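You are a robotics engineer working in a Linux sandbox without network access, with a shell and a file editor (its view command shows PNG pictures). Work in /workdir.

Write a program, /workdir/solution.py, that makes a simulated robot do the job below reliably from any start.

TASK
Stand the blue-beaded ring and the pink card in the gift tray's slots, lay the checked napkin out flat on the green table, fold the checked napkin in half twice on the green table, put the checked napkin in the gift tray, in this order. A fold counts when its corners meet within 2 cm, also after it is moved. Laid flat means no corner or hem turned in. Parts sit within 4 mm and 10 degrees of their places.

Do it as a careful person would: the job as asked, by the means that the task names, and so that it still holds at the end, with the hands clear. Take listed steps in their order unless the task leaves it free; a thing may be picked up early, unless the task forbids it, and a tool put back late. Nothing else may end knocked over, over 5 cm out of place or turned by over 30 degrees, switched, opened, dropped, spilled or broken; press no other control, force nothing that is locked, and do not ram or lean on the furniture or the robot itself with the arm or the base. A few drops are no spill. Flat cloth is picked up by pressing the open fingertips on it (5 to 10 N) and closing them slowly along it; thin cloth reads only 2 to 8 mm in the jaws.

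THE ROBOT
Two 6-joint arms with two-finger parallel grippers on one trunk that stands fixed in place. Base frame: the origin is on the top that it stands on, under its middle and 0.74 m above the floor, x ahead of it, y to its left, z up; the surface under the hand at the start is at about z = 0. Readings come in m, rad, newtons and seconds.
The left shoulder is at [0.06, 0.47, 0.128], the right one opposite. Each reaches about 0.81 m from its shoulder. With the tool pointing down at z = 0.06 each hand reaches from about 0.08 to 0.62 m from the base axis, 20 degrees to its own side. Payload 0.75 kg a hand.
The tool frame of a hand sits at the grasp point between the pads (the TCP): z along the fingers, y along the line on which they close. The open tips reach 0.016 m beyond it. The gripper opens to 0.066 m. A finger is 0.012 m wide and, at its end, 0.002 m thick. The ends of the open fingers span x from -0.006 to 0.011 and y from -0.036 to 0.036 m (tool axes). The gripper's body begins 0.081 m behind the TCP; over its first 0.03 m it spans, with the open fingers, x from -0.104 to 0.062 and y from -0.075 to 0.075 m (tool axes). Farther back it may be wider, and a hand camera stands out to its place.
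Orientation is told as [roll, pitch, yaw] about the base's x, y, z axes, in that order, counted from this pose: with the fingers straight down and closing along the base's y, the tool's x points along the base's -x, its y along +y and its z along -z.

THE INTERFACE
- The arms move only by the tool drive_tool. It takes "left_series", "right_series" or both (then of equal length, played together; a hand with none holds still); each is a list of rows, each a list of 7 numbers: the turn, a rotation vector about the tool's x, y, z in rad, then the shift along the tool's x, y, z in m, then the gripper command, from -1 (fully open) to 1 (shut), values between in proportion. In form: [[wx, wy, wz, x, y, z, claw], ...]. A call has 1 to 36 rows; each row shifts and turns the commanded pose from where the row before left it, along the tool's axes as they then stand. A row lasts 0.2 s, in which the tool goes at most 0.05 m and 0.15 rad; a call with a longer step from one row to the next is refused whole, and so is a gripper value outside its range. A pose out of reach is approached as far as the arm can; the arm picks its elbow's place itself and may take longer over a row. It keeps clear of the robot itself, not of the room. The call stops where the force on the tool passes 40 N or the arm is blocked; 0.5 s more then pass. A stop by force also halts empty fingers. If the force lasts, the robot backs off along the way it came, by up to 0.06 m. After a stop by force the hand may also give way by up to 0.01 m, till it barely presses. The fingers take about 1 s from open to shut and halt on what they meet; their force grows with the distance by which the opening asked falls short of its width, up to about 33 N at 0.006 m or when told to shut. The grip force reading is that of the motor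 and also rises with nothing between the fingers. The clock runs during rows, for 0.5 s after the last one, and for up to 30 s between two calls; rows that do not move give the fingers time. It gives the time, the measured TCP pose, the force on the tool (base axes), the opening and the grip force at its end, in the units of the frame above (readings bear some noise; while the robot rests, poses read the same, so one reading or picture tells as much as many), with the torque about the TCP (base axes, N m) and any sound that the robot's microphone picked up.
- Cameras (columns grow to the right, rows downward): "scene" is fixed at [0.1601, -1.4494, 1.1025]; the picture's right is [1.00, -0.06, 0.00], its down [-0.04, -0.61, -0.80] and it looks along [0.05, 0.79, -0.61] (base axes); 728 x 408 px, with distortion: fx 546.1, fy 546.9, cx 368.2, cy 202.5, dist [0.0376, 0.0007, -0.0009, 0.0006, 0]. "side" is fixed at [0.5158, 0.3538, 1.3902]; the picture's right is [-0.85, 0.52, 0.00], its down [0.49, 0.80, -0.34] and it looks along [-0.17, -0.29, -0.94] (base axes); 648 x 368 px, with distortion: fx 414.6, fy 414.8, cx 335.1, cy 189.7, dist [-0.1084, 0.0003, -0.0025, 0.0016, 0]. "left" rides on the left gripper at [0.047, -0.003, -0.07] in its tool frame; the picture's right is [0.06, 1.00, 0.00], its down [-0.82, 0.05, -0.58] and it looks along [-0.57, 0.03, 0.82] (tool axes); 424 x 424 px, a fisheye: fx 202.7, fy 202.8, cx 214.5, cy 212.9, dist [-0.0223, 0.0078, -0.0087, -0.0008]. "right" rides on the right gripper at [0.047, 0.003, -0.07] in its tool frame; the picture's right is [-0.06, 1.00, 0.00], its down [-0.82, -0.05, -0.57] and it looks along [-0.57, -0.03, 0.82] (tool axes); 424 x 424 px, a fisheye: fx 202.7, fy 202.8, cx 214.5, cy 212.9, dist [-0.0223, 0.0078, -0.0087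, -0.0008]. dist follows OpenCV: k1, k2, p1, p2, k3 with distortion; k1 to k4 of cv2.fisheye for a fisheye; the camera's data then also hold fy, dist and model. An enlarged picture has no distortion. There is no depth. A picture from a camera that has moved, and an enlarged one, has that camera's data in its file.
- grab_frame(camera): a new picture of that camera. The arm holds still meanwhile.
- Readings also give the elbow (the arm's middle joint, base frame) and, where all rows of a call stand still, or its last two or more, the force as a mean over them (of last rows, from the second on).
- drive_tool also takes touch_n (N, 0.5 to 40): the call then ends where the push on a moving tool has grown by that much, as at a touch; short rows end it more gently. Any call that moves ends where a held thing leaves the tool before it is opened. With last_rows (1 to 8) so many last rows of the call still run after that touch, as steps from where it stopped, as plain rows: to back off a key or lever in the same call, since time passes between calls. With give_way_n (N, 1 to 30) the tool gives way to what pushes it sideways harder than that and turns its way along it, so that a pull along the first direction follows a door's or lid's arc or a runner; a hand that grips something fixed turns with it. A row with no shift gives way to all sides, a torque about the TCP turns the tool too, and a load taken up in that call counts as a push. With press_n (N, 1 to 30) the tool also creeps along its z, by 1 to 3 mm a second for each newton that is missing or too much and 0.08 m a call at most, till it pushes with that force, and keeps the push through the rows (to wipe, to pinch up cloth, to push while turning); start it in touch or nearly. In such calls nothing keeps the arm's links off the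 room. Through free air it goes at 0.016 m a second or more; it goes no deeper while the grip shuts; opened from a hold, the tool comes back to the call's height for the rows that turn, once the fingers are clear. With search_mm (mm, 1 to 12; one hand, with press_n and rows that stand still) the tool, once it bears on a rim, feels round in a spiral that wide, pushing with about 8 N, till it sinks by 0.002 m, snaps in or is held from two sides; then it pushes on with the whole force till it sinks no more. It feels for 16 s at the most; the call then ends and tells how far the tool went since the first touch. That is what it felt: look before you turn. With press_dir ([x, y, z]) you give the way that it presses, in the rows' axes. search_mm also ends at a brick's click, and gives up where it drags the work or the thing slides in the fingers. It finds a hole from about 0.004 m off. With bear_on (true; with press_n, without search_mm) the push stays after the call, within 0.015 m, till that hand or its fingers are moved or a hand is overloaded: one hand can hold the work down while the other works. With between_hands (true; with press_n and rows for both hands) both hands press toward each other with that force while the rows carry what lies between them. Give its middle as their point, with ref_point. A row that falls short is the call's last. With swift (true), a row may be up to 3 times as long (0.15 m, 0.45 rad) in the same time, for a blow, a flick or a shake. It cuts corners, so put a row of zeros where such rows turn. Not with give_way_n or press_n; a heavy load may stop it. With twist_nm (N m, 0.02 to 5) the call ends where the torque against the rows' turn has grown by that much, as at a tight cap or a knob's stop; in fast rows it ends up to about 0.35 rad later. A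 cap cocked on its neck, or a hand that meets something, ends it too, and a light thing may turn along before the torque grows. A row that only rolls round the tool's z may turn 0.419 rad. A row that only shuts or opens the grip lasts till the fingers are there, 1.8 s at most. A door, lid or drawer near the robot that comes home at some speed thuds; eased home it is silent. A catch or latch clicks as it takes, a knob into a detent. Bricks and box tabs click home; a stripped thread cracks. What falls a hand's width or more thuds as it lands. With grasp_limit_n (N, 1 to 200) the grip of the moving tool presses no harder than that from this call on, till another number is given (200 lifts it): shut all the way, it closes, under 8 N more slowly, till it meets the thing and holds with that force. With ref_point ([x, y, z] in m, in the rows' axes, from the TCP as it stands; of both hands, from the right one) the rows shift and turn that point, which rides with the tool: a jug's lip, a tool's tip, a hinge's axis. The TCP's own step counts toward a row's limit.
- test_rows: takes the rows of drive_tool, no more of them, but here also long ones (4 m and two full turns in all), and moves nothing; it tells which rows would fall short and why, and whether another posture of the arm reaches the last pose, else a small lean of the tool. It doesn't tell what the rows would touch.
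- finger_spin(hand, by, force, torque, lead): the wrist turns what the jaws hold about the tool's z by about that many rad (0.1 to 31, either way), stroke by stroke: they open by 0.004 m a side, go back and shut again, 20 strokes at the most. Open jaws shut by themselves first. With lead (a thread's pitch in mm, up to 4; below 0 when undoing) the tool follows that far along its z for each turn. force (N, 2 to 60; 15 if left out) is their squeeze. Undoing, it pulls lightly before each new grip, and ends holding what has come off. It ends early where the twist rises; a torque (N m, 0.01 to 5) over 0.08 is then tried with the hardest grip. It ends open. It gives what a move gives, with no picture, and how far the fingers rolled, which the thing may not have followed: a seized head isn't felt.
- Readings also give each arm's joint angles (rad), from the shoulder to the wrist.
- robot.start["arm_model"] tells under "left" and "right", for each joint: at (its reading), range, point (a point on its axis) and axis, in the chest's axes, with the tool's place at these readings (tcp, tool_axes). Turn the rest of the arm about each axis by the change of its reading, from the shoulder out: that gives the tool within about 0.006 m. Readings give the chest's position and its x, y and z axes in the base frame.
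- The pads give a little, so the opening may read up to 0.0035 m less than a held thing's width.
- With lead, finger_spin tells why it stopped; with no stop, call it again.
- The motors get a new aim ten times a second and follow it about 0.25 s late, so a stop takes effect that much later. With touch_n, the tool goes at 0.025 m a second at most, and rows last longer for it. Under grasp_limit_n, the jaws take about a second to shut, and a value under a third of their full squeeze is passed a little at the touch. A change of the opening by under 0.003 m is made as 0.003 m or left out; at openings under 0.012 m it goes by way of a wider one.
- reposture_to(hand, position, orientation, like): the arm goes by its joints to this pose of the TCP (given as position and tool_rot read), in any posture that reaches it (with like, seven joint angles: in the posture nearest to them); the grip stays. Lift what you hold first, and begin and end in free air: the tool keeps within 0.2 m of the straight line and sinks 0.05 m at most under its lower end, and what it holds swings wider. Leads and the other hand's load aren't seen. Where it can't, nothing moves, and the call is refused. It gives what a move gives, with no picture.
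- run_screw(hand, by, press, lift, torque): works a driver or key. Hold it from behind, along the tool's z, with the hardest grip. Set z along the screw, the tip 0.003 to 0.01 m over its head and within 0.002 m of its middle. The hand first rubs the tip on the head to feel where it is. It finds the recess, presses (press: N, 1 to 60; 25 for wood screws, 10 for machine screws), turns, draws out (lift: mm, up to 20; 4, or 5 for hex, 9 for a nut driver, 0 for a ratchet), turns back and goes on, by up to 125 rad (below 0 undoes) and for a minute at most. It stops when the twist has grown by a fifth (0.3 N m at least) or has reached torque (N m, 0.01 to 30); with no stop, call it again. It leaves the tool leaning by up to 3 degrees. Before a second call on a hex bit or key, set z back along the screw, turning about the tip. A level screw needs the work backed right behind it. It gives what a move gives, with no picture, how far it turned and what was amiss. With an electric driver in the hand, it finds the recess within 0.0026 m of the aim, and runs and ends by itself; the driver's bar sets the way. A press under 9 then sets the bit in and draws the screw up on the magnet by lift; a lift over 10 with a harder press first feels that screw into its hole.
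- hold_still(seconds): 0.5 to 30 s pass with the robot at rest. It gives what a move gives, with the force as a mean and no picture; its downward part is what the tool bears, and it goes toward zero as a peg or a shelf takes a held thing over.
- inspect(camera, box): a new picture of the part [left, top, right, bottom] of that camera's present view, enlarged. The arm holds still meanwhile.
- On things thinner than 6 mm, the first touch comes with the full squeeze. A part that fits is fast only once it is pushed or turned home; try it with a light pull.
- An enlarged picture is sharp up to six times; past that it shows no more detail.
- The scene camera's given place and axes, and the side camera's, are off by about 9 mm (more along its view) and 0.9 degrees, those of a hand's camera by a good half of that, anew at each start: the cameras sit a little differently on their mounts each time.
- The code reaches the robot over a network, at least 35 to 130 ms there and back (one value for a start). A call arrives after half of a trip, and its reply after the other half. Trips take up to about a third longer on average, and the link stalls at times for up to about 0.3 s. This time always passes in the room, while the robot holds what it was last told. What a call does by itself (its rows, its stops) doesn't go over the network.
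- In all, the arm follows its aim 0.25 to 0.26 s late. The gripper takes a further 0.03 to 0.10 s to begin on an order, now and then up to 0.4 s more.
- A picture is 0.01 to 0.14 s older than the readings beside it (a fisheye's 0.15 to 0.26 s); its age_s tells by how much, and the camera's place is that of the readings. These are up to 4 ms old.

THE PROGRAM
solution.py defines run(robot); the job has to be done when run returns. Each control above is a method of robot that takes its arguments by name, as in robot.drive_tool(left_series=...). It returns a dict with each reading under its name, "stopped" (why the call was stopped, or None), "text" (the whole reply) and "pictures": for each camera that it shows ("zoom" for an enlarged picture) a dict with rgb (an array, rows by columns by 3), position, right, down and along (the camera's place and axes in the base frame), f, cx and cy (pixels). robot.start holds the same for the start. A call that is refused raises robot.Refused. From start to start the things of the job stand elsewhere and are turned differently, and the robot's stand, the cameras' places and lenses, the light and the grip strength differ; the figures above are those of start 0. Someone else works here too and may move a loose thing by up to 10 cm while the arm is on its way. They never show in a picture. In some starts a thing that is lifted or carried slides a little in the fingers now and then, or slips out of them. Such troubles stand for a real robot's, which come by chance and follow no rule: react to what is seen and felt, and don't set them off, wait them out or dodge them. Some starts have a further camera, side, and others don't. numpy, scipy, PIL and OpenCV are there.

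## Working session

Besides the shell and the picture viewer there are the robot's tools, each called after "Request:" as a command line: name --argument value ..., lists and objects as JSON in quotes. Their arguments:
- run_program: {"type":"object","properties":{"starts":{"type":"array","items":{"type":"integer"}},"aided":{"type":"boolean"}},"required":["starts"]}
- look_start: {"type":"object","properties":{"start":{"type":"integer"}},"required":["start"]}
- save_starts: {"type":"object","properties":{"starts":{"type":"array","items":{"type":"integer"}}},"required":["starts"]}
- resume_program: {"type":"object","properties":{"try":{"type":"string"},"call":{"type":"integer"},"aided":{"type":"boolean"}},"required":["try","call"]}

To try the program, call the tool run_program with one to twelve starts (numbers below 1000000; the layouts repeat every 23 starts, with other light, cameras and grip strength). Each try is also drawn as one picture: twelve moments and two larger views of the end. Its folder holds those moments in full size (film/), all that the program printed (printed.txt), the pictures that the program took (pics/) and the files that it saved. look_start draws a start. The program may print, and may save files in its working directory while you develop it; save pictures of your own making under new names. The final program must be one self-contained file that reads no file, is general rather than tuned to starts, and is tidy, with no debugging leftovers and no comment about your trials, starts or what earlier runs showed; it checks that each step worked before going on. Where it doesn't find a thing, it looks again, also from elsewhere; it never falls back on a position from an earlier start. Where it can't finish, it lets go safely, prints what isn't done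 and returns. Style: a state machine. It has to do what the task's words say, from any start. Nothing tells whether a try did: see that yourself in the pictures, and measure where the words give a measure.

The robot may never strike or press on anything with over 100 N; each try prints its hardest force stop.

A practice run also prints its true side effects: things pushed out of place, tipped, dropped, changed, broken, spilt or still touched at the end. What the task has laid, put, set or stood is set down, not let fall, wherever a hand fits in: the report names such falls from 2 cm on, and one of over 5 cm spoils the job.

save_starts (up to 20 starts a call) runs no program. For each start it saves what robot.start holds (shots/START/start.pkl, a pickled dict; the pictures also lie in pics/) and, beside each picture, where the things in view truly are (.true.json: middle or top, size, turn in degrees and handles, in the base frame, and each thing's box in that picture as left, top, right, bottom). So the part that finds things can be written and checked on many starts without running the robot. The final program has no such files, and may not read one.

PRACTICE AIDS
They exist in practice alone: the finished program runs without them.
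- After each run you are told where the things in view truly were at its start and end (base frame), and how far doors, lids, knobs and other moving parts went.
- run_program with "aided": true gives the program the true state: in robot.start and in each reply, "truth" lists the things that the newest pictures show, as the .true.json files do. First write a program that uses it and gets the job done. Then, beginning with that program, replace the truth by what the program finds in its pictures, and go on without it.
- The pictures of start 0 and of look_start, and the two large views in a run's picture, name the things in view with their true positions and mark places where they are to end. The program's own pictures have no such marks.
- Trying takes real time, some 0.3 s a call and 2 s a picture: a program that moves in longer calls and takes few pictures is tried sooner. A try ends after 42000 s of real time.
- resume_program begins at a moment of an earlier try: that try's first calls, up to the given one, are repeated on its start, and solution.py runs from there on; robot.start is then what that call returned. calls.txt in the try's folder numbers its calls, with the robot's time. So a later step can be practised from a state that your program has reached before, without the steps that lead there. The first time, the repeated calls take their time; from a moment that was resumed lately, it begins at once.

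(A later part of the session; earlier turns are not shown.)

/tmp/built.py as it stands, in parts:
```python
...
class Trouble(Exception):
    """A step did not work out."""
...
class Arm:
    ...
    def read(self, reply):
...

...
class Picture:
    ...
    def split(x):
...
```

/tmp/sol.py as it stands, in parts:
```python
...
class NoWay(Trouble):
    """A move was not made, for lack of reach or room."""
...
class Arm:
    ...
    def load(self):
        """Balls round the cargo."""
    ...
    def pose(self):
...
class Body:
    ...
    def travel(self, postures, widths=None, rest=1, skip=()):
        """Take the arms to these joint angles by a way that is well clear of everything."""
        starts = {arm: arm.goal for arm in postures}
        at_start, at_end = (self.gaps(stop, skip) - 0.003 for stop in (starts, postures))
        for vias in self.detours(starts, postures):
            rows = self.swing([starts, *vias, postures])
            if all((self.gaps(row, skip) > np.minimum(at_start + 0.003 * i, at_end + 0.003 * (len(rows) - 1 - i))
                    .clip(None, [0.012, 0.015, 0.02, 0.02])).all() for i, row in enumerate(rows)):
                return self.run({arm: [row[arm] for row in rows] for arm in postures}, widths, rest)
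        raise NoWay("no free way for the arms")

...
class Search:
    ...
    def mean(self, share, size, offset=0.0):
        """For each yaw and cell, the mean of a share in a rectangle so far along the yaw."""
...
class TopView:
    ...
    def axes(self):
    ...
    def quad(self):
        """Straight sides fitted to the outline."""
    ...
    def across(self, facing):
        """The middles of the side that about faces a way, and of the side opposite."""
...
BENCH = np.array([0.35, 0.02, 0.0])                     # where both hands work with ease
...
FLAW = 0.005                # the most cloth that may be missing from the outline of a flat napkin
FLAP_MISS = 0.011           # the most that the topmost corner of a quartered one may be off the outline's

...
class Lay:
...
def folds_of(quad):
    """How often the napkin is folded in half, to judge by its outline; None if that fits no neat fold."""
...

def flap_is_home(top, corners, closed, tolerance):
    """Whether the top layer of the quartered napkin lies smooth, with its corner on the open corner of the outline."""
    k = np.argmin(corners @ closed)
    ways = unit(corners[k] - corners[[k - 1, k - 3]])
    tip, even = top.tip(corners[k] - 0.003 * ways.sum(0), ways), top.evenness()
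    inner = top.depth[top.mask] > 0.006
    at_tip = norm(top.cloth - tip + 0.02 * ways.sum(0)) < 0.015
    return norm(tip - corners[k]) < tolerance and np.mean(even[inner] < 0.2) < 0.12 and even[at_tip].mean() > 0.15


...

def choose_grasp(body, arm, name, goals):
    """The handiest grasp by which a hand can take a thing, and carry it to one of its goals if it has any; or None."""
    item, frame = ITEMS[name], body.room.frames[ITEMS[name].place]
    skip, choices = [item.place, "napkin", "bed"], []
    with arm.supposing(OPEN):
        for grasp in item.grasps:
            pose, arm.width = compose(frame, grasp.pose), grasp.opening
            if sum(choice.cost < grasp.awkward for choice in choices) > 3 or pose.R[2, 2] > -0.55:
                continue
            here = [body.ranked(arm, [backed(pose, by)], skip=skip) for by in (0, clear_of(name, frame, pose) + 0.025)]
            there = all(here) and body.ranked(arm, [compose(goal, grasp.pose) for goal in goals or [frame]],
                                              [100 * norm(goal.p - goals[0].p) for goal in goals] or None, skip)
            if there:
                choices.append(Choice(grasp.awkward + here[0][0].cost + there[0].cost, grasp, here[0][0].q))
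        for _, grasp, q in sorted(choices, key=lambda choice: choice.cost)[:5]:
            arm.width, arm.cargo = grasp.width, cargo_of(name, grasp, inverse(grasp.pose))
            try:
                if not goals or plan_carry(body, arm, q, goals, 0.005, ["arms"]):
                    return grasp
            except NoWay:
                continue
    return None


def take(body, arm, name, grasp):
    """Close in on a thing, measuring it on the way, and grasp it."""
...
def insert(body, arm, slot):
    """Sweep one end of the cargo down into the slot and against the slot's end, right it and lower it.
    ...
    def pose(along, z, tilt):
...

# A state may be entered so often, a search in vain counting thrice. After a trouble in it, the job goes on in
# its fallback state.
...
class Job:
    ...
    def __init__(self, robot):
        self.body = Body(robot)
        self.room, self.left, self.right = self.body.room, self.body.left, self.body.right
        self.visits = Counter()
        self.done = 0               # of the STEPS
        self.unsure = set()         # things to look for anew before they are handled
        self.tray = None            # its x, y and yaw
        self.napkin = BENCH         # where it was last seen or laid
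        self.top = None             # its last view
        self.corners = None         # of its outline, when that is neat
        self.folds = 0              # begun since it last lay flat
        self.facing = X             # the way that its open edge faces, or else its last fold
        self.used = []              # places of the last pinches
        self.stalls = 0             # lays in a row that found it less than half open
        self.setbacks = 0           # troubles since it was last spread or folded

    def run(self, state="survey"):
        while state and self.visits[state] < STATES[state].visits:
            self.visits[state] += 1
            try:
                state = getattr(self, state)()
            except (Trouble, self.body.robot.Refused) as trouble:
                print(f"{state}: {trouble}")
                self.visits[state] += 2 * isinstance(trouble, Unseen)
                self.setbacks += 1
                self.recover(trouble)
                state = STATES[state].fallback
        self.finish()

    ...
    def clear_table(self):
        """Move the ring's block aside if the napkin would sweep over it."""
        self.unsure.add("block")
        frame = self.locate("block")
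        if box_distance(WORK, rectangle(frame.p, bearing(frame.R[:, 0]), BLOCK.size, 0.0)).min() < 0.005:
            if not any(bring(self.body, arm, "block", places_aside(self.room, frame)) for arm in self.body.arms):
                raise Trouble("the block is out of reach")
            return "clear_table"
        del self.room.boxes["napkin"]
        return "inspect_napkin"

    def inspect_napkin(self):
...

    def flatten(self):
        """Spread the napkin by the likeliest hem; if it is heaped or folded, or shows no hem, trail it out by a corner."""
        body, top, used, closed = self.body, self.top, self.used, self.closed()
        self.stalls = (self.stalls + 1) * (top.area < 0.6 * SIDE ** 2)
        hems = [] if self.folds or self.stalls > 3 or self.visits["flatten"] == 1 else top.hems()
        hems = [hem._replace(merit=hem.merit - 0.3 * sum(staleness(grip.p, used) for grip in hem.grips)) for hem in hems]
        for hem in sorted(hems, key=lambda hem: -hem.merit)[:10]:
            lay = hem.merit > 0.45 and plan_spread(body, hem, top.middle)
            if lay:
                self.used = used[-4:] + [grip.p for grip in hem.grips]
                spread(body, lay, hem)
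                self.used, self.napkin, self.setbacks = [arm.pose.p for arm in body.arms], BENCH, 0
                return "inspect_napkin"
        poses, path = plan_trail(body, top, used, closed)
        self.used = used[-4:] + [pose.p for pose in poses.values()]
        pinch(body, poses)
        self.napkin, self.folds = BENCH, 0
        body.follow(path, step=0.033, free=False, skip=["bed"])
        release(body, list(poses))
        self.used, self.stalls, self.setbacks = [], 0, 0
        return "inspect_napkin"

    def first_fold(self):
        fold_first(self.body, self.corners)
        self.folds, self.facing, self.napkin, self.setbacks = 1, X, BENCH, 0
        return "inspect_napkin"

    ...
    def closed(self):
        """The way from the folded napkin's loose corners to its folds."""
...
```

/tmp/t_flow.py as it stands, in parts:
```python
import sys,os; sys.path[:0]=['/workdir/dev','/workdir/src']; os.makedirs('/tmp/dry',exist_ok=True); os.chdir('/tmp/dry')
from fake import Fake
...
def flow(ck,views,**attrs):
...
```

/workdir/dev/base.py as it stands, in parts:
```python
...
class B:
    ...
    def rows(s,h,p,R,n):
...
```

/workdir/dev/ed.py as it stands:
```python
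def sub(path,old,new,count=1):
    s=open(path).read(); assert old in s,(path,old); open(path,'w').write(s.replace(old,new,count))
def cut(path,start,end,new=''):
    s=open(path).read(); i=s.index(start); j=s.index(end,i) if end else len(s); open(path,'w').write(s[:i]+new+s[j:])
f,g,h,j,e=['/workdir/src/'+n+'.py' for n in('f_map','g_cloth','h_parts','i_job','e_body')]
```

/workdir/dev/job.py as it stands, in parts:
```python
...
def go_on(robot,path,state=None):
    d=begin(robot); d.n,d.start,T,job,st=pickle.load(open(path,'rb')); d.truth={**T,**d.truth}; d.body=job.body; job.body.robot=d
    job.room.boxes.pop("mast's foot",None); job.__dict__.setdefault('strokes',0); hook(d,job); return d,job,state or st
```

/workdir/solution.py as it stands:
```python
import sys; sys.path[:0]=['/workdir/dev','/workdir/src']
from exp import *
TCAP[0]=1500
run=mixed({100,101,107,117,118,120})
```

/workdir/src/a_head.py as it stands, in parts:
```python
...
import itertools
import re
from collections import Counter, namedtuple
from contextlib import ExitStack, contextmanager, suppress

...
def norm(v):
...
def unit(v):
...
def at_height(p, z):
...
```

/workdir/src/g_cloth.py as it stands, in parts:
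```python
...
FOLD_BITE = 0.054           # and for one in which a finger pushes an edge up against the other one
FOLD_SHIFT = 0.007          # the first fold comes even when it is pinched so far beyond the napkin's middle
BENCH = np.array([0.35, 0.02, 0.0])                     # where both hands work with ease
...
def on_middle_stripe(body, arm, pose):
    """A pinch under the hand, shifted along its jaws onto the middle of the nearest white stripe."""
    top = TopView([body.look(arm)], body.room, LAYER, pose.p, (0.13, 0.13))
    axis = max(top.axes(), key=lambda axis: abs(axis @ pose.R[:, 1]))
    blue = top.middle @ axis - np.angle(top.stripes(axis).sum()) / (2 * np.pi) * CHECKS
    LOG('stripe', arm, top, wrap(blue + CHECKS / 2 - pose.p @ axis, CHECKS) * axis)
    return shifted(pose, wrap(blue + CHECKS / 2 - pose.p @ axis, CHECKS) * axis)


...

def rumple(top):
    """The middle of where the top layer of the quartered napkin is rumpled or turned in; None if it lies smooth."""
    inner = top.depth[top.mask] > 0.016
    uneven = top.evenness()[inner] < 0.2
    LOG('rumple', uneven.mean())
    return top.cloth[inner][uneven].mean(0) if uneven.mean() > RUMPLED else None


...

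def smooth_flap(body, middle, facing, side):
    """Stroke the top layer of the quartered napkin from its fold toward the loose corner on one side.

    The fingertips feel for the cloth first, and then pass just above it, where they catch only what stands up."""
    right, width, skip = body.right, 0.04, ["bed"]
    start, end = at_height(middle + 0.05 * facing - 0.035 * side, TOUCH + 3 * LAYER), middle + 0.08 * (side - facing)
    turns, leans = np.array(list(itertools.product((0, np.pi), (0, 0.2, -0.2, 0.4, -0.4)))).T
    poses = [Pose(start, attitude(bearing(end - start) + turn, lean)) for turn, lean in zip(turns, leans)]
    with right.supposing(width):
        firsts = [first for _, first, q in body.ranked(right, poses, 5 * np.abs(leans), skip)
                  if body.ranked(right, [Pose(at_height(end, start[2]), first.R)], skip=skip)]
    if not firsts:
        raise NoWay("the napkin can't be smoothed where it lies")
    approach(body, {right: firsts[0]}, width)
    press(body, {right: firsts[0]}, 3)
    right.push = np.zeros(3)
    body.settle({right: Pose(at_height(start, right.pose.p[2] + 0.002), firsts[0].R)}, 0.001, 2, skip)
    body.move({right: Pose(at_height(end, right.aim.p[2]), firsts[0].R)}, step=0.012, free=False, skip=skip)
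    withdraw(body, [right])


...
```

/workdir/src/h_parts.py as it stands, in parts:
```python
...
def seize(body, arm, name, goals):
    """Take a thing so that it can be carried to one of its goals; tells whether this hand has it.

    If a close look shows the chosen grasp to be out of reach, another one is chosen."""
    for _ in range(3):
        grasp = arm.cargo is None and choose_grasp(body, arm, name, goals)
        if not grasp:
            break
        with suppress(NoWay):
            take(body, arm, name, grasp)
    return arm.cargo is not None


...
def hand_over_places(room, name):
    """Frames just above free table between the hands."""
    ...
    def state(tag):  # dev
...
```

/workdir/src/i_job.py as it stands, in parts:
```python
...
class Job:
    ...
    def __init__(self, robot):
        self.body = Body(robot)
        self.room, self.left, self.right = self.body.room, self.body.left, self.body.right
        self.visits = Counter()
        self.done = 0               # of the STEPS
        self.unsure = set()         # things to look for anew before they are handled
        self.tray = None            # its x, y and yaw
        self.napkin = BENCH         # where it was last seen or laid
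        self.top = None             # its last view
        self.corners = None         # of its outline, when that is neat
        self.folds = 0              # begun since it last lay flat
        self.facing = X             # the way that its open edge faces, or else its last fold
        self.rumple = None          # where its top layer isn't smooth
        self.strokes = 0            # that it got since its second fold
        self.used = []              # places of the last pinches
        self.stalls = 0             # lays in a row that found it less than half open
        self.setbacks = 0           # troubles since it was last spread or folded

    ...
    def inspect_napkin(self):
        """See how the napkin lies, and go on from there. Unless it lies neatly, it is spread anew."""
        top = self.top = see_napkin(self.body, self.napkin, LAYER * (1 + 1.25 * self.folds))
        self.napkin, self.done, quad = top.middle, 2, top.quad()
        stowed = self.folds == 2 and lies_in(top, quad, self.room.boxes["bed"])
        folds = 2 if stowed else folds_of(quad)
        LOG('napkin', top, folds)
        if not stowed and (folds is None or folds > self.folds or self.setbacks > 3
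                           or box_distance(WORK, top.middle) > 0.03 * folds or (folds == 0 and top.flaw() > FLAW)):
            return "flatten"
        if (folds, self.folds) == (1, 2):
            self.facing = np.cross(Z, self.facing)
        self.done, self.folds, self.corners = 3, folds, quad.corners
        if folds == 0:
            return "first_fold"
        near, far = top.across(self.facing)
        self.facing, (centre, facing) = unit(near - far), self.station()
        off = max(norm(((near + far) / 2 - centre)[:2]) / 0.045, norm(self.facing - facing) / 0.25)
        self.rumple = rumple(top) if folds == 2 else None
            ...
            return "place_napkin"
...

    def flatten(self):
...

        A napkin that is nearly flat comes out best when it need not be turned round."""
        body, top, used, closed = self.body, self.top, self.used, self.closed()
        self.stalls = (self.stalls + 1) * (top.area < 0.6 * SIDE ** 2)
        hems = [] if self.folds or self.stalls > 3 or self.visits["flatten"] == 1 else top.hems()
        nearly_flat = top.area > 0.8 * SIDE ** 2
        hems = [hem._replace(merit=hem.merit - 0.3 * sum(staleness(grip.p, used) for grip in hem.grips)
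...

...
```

```bash
cd /workdir && cat > /tmp/e110.py <<'E'
import sys; sys.path.insert(0,'/workdir/dev')
from ed import *
a='/workdir/src/a_head.py'
sub(a,"import re\n","import re\nimport time\n")
sub(g,"FOLD_SHIFT = 0.007 ","FOLD_SHIFT = 0.002 ")
sub(g,"    axis = max(top.axes(), key=lambda axis: abs(axis @ pose.R[:, 1]))\n","    axis = unit(at_height(pose.R[:, 1], 0))\n")
sub(g,"FLAP_MISS = 0.011           # the most that the topmost corner of a quartered one may be off the outline's",
      "FLAP_MISS = 0.0095          # the most that a corner of a folded one's top layer may be off the outline's")
sub(g,'''def rumple(top):
    """The middle of where the top layer of the quartered napkin is rumpled or turned in; None if it lies smooth."""''',
'''def rumple(top, share=RUMPLED):
    """The middle of where the top layer of the folded napkin is rumpled or turned in; None if it lies smooth."""''')
sub(g,"if uneven.mean() > RUMPLED else None","if uneven.mean() > share else None")
sub(g,'''def flap_is_home(top, corners, closed, tolerance):
    """Whether the top layer of the quartered napkin has its corner on the open corner of the outline."""''',
'''def flap_is_home(top, corners, closed, tolerance=FLAP_MISS):
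    """Whether the top layer of the folded napkin has its corner on that of the outline from which a way leads inward."""''')
sub(g,'''def smooth_flap(''','''def lies_even(top, corners, facing):
    """Whether the top layer of the halved napkin is smooth, and reaches both corners of the edge that faces a way."""
    return rumple(top) is None and all(flap_is_home(top, corners, side * np.cross(Z, facing) - facing) for side in (1, -1))


def smooth_flap(''')
sub(h,'''def choose_grasp(body, arm, name, goals):''','''def choose_grasp(body, arm, name, goals, failed=()):''')
sub(h,'''        for grasp in item.grasps:
            pose, arm.width''','''        for grasp in (grasp for grasp in item.grasps if not any(grasp is other for other in failed)):
            pose, arm.width''')
sub(h,'''    If a close look shows the chosen grasp to be out of reach, another one is chosen."""
    for _ in range(3):
        grasp = arm.cargo is None and choose_grasp(body, arm, name, goals)
        if not grasp:
            break
        with suppress(NoWay):
            take(body, arm, name, grasp)
''','''    If there turns out to be no way to the chosen grasp, another one is chosen."""
    failed = []
    while arm.cargo is None and len(failed) < 5:
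        grasp = choose_grasp(body, arm, name, goals, failed)
        if grasp is None:
            break
        try:
            take(body, arm, name, grasp)
        except NoWay:
            failed.append(grasp)
''')
cut(j,'# A state may be entered','STEPS = ','''PATIENCE = 13000                                # seconds by the clock on the wall, after which the job is given up
SETBACKS = 20                                   # and so it is after so many troubles without headway

# A state may be entered so often, a search in vain counting thrice. After a trouble in it, the job goes on in
# its fallback state.
State = namedtuple("State", "visits fallback")
STATES = {"survey": State(3, "survey"),
          "ring": State(14, "ring"),
          "card": State(10, "card"),
          "check_card": State(5, "check_card"),
          "stand_back": State(5, "stand_back"),
          "clear_table": State(4, "clear_table"),
          "inspect_napkin": State(400, "inspect_napkin"),
          "flatten": State(160, "inspect_napkin"),
          "first_fold": State(40, "inspect_napkin"),
          "place_napkin": State(80, "inspect_napkin"),
          "to_edge": State(50, "inspect_napkin"),
          "second_fold": State(80, "second_fold"),
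          "smooth_napkin": State(80, "inspect_napkin"),
          "stow_napkin": State(25, "inspect_napkin"),
          "block_back": State(5, "block_back")}
''')
sub(j,'''        self.rumple = None  ''','''        self.even = False           # whether its first fold was seen to be so
        self.rumple = None  ''')
sub(j,'''        while state and self.visits[state] < STATES[state].visits:
''','''        end = time.time() + PATIENCE
        while state and self.visits[state] < STATES[state].visits and self.setbacks < SETBACKS and time.time() < end:
''')
sub(j,'''        del self.room.boxes["napkin"]
''','''        del self.room.boxes["napkin"]
        self.setbacks = 0
''')
cut(j,'''        off = max(norm(((near + far)''','''    def flatten(self)''','''        self.even = self.even or lies_even(top, self.corners, self.facing)
        if not self.even:
            return "flatten"
        off = max(norm(((near + far) / 2 - centre)[:2]) / 0.045, norm(self.facing - facing) / 0.25)
        self.rumple = rumple(top, RUMPLED * (1 + 4 * stowed)) if folds == 2 else None
        if not stowed and self.rumple is None and off > (0.4 if self.setbacks == 2 else 1):
            return "place_napkin"
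        if folds == 1:
            return "to_edge"
        if self.rumple is not None or not flap_is_home(top, self.corners, self.closed(), FLAP_MISS + 0.003 * stowed):
            return "flatten" if stowed or self.strokes >= 3 else "smooth_napkin"
        self.done = 4 + stowed
        return "block_back" if stowed else "stow_napkin"

''')
sub(j,"self.folds, self.facing, self.napkin, self.setbacks = 1, X, BENCH, 0","self.folds, self.even, self.facing, self.napkin, self.setbacks = 1, False, X, BENCH, 0")
E
python /tmp/e110.py && python dev/build.py /tmp/sol.py && cat /tmp/t_flow.py | head -60; grep -n "suppress" src/*.py | head; cat dev/dry.sh
```

```text
unused: []
3058 lines
import sys,os; sys.path[:0]=['/workdir/dev','/workdir/src']; os.makedirs('/tmp/dry',exist_ok=True); os.chdir('/tmp/dry')
from fake import Fake
from lab import *
g_cloth.on_middle_stripe=lambda b,a,p:p
def flow(ck,views,**attrs):
    r=Fake(3); d,job,st=go_on(r,'/workdir/runs/'+ck); sys.stdout=sys.__stdout__; r.body=job.body; job.stalls=job.setbacks=job.strokes=0; job.__dict__.update(attrs)
    for a in job.body.arms: a.model_ok=1
    job.visits=Counter(flatten=1); seq=iter(views); log0=HOOK[0]
    HOOK[0]=lambda tag,*a: print(' ',tag,*[x if isinstance(x,(str,Exception)) else [(k.name,mm(v.p)) for k,v in x.items()] if tag=='trail' else '' for x in a],'t%.0f'%r.t) if tag in('state','trouble','trail','hem') else log0(tag,*a) if tag=='flap' else None
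    def ov(body,c):
        v=next(seq); b,pics,C=load_view('/workdir/runs/%s_top.pkl'%v); print('   view',v); return pics
    g_cloth.overview=i_job.overview=ov; i_job.see_napkin=lambda b,n,l:TopView(ov(b,n),b.room,l); i_job.find_tray=lambda b,t:t
    g_cloth.holds_cloth=lambda a:True; job.body.bear_down=lambda *a:None
    try: job.run('inspect_napkin')
    except StopIteration: pass
    print('----')
P='099_start95/v/'
flow('099_start95/c029.pkl',[P+k for k in'029 046 065 087 103 113 123 141 176'.split()])
flow('099_start95/c103.pkl',['090_start78/v/310'])
flow('099_start95/c141.pkl',['090_start73/v/326','090_start73/v/355'],facing=-Y)
flow('099_start95/c176.pkl',[P+'176'])
src/a_head.py:10:from contextlib import ExitStack, contextmanager, suppress
src/h_parts.py:401:        with suppress(NoWay):
#!/bin/bash
cd /workdir/dev; export OMP_NUM_THREADS=1 OPENBLAS_NUM_THREADS=1
echo "$@" | tr ' ' '\n' | xargs -P2 -I{} sh -c 'python dry.py {} 2>&1 | grep -v "CHECK\|^\[" | cut -c1-330 | tr "\n" " " | sed "s/\(end [0-9]*\).*/\1/; s/=== start//"; echo' | grep . | sort -n
```

```bash
cd /workdir && cat > /tmp/e111.py <<'E'
import sys; sys.path.insert(0,'/workdir/dev')
from ed import *
sub(e,'''        starts = {arm: arm.goal for arm in postures}
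        at_start''','''        if any(q is None for q in postures.values()):
            raise NoWay("a pose is out of reach")
        starts = {arm: arm.goal for arm in postures}
        at_start''')
sub(j,'''        self.room, self.left, self.right = self.body.room, self.body.left, self.body.right
''','''        self.room, self.left, self.right = self.body.room, self.body.left, self.body.right
        self.troubles = (Trouble, robot.Refused, ValueError, IndexError)    # the last two of a view that makes no sense
''')
sub(j,"except (Trouble, self.body.robot.Refused) as trouble:","except self.troubles as trouble:",2)
sub('/workdir/dev/job.py',"job.__dict__.setdefault('strokes',0);","job.__dict__.setdefault('strokes',0); job.__dict__.setdefault('even',False); job.troubles=(Trouble,robot.Refused);")
E
python /tmp/e111.py && python dev/build.py /tmp/sol.py && cat > /tmp/h4.py <<'E'
import sys; sys.path[:0]=['/workdir/dev','/workdir/src']
from lab import *
H=sum((pickle.load(open(f'/tmp/halves{i}.pkl','rb')) for i in(0,1)),[]); rows=[]
for name,C,top in H:
    q=top.quad(); w=np.sort(norm(C[:,None]-C),1)[:,1].max()
    if folds_of(q)==1:
        near,far=top.across(unit(at_height(C.mean(0)-top.middle,0))); rows.append((round(w*1e3),name,lies_even(top,q.corners,unit(near-far))))
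print(*['%d%s'%(w,'+' if ok else '-') for w,n,ok in sorted(rows)])
E
python /tmp/h4.py; timeout 280 python /tmp/t_flow.py 2>&1 | tr '\n' ';' | cut -c1-3000
```

```text
unused: []
3061 lines
3+ 4+ 5+ 6+ 6+ 6+ 6+ 6+ 6+ 7+ 7+ 7- 8+ 10+ 10+ 10+ 10- 11+ 11+ 11+ 12+ 13- 13- 13+ 13- 13+ 13+ 14+ 14+ 16+ 17- 18+ 18+ 18- 24- 27+ 27+ 33- 34- 34+ 36+ 38- 38- 39- 41-
  state inspect_napkin t0;   view 099_start95/v/029;  state flatten t0;  trail [('left', '[450 393   5]')] t0;  state inspect_napkin t27;   view 099_start95/v/046;  state flatten t27;  hem  t27;  state inspect_napkin t59;   view 099_start95/v/065;  state flatten t59;  hem  t59;  state inspect_napkin t89;   view 099_start95/v/087;  state first_fold t89;  state inspect_napkin t115;   view 099_start95/v/103;     flap tip [-2.  2.] at 0.70;     flap tip [-1. -1.] at 0.80;  state place_napkin t115;  state inspect_napkin t126;   view 099_start95/v/113;  state to_edge t126;  state second_fold t143;   view 099_start95/v/123;  state inspect_napkin t167;   view 099_start95/v/141;  state smooth_napkin t167;  state inspect_napkin t178;   view 099_start95/v/176;  state flatten t178;  trail [('right', '[ 249 -273    5]')] t178;  state inspect_napkin t206;----;  state inspect_napkin t0;   view 090_start78/v/310;  state flatten t0;  trail [('right', '[196 149   5]')] t0;  state inspect_napkin t30;----;  state inspect_napkin t0;   view 090_start73/v/326;     flap tip [5. 3.] at 0.62;     flap tip [-1. -0.] at 0.71;  state place_napkin t0;  state inspect_napkin t10;   view 090_start73/v/355;  state flatten t10;  trail [('right', '[ 268 -343    5]')] t10;  state inspect_napkin t38;----;  state inspect_napkin t0;   view 099_start95/v/176;  state flatten t0;  trail [('right', '[ 254 -381    5]')] t0;  state inspect_napkin t28;----;
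```

```bash
cd /workdir && timeout 280 bash dev/dry.sh 0 4 7 14 9 18; python - <<'E'
import sys,pickle; sys.path[:0]=['/workdir/dev','/workdir/src']
from lab import *
import h_parts
from i_job import *
n,start,T,job,st=pickle.load(open('/workdir/runs/109_start106/c049.pkl','rb'))
b=job.body; b.run=lambda plans,*a,**k: print('travel found')
def stop(*a): raise Trouble('at the close look')
h_parts.measure=stop
try: seize(b,b.left,'fallen ring',hand_over_places(b.room,'ring'))
except Trouble as t: print(t)
E
```

```text
 0 ri r13 ca l0 ca r4 ch st l0 cl l13 cl in bl l9 All done. {'stand': 0, 'block': 0} t 169 cpu 21 
 4 ri l9 ri r4 ca l4 ca r4 ch st l0 cl l13 cl in bl l9 All done. {'stand': 0, 'block': 0} t 183 cpu 13 
 7 ri l0 ri r4 ca l13 ca r4 ch st l9 cl in bl All done. {'stand': 0} t 151 cpu 12 
 9 ri l17 ri r4 ca l4 ca r4 ch st l4 cl in bl All done. {'stand': 0} t 156 cpu 9 
 14 ri l9 ri r4 ca l4 ca r4 ch st l4 cl in bl All done. {'stand': 0} t 157 cpu 14 
 18 ri l34 ri r4 ca l17 ca r4 ch st l13 cl l13 cl in bl l13 All done. {'stand': 0, 'block': 0} t 187 cpu 17 
travel found
at the close look
```

```bash
cd /workdir && ls runs/109_start92/*.pkl | tail -4; ls runs/109_start82/c3*.pkl runs/109_start101/c2*.pkl| tr '\n' ' '; python - <<'E' 2>&1 | tr '\n' ';'
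src=open('/tmp/t_flow.py').read().split("P='099")[0]; exec(src)
flow('109_start92/c511.pkl',['109_start92/v/511','109_start92/v/536'],even=True)
flow('109_start82/c362.pkl',['109_start82/v/362','109_start82/v/387'],even=True)
flow('109_start101/c202.pkl',['109_start101/v/202'])
flow('109_start82/c287.pkl',['109_start82/v/287','109_start82/v/298'])
E
```

```text
runs/109_start92/c484.pkl
runs/109_start92/c501.pkl
runs/109_start92/c511.pkl
runs/109_start92/c536.pkl
runs/109_start101/c202.pkl runs/109_start101/c212.pkl runs/109_start101/c219.pkl runs/109_start101/c236.pkl runs/109_start101/c249.pkl runs/109_start101/c252.pkl runs/109_start101/c263.pkl runs/109_start101/c288.pkl runs/109_start82/c306.pkl runs/109_start82/c326.pkl runs/109_start82/c338.pkl runs/109_start82/c351.pkl runs/109_start82/c362.pkl runs/109_start82/c387.pkl runs/109_start82/c398.pkl   state inspect_napkin t0;   view 109_start92/v/511;     flap tip [2. 2.] at 0.68;  state stow_napkin t0;  state inspect_napkin t33;   view 109_start92/v/536;     flap tip [6. 5.] at 0.28;  state block_back t33;block_back: the block is nowhere to be seen;  trouble the block is nowhere to be seen t66;  state block_back t66;block_back: the block is nowhere to be seen;  trouble the block is nowhere to be seen t99;Not done: put the block back.;----;  state inspect_napkin t0;   view 109_start82/v/362;     flap tip [-6. -7.] at 0.59;  state stow_napkin t0;  state inspect_napkin t33;   view 109_start82/v/387;     flap tip [4. 2.] at 0.26;  state block_back t33;All done.;----;  state inspect_napkin t0;   view 109_start101/v/202;  state flatten t0;  trail [('left', '[224 137   5]')] t0;  state inspect_napkin t25;----;  state inspect_napkin t0;   view 109_start82/v/287;     flap tip [1. 4.] at 0.94;     flap tip [ 2. -0.] at 0.65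;  state place_napkin t0;  state inspect_napkin t10;   view 109_start82/v/298;  state to_edge t10;  state second_fold t27;----;
```

```bash
cd /workdir && cp -r src bak/src_110 && python dev/build.py && cp solution.py bak/solution_110.py && grep -nE "truth|open\(|pickle|imwrite|run 1|start [0-9]|trial|debug|TODO|dev\b" solution.py | head; grep -n "print(" solution.py; python -m pyflakes solution.py 2>&1 | head; awk 'length>135' solution.py | wc -l; mkdir -p /tmp/iso && cp solution.py /tmp/iso/ && cd /tmp/iso && python -c "
import solution,pickle,glob
s=pickle.load(open(sorted(glob.glob('/workdir/shots/*/start.pkl'))[0],'rb'))
class R:
    start=s
    class Refused(Exception): pass
    def __getattr__(self,n):
        def f(**k): raise R.Refused('refused '+n)
        return f
solution.run(R())"
```

```text
unused: []
3061 lines
2750:                print(f"{state}: {trouble}")
3021:            print(f"while letting go: {trouble}")
3056:        print("Not done: " + "; ".join(left) + "." if left else "All done.")
python3.13: No module named pyflakes
0
survey: refused reposture_to
survey: refused reposture_to
survey: refused reposture_to
while letting go: refused drive_tool
Not done: stand the ring in its slot; stand the card in its slot; lay the napkin out flat; fold the napkin twice; put the napkin in the tray.
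```

```bash
cd /workdir && python - <<'E'
import sys; sys.path.insert(0,'/workdir/dev')
from ed import *
sub(j,"PATIENCE = 13000","PATIENCE = 13400")
sub(j,'''        body, top, used, closed = self.body, self.top, self.used, self.closed()
''','''        body, top, used, closed = self.body, self.top, self.used, self.closed()
        if self.folds:
            print(f"Fold {self.folds} is not neat, so the napkin is spread anew.")
''')
E
python dev/build.py && rm -r bak/src_110 && cp -r src bak/src_110 && cp solution.py bak/solution_110.py && python -c "import solution"
```

```text
unused: []
3063 lines
```

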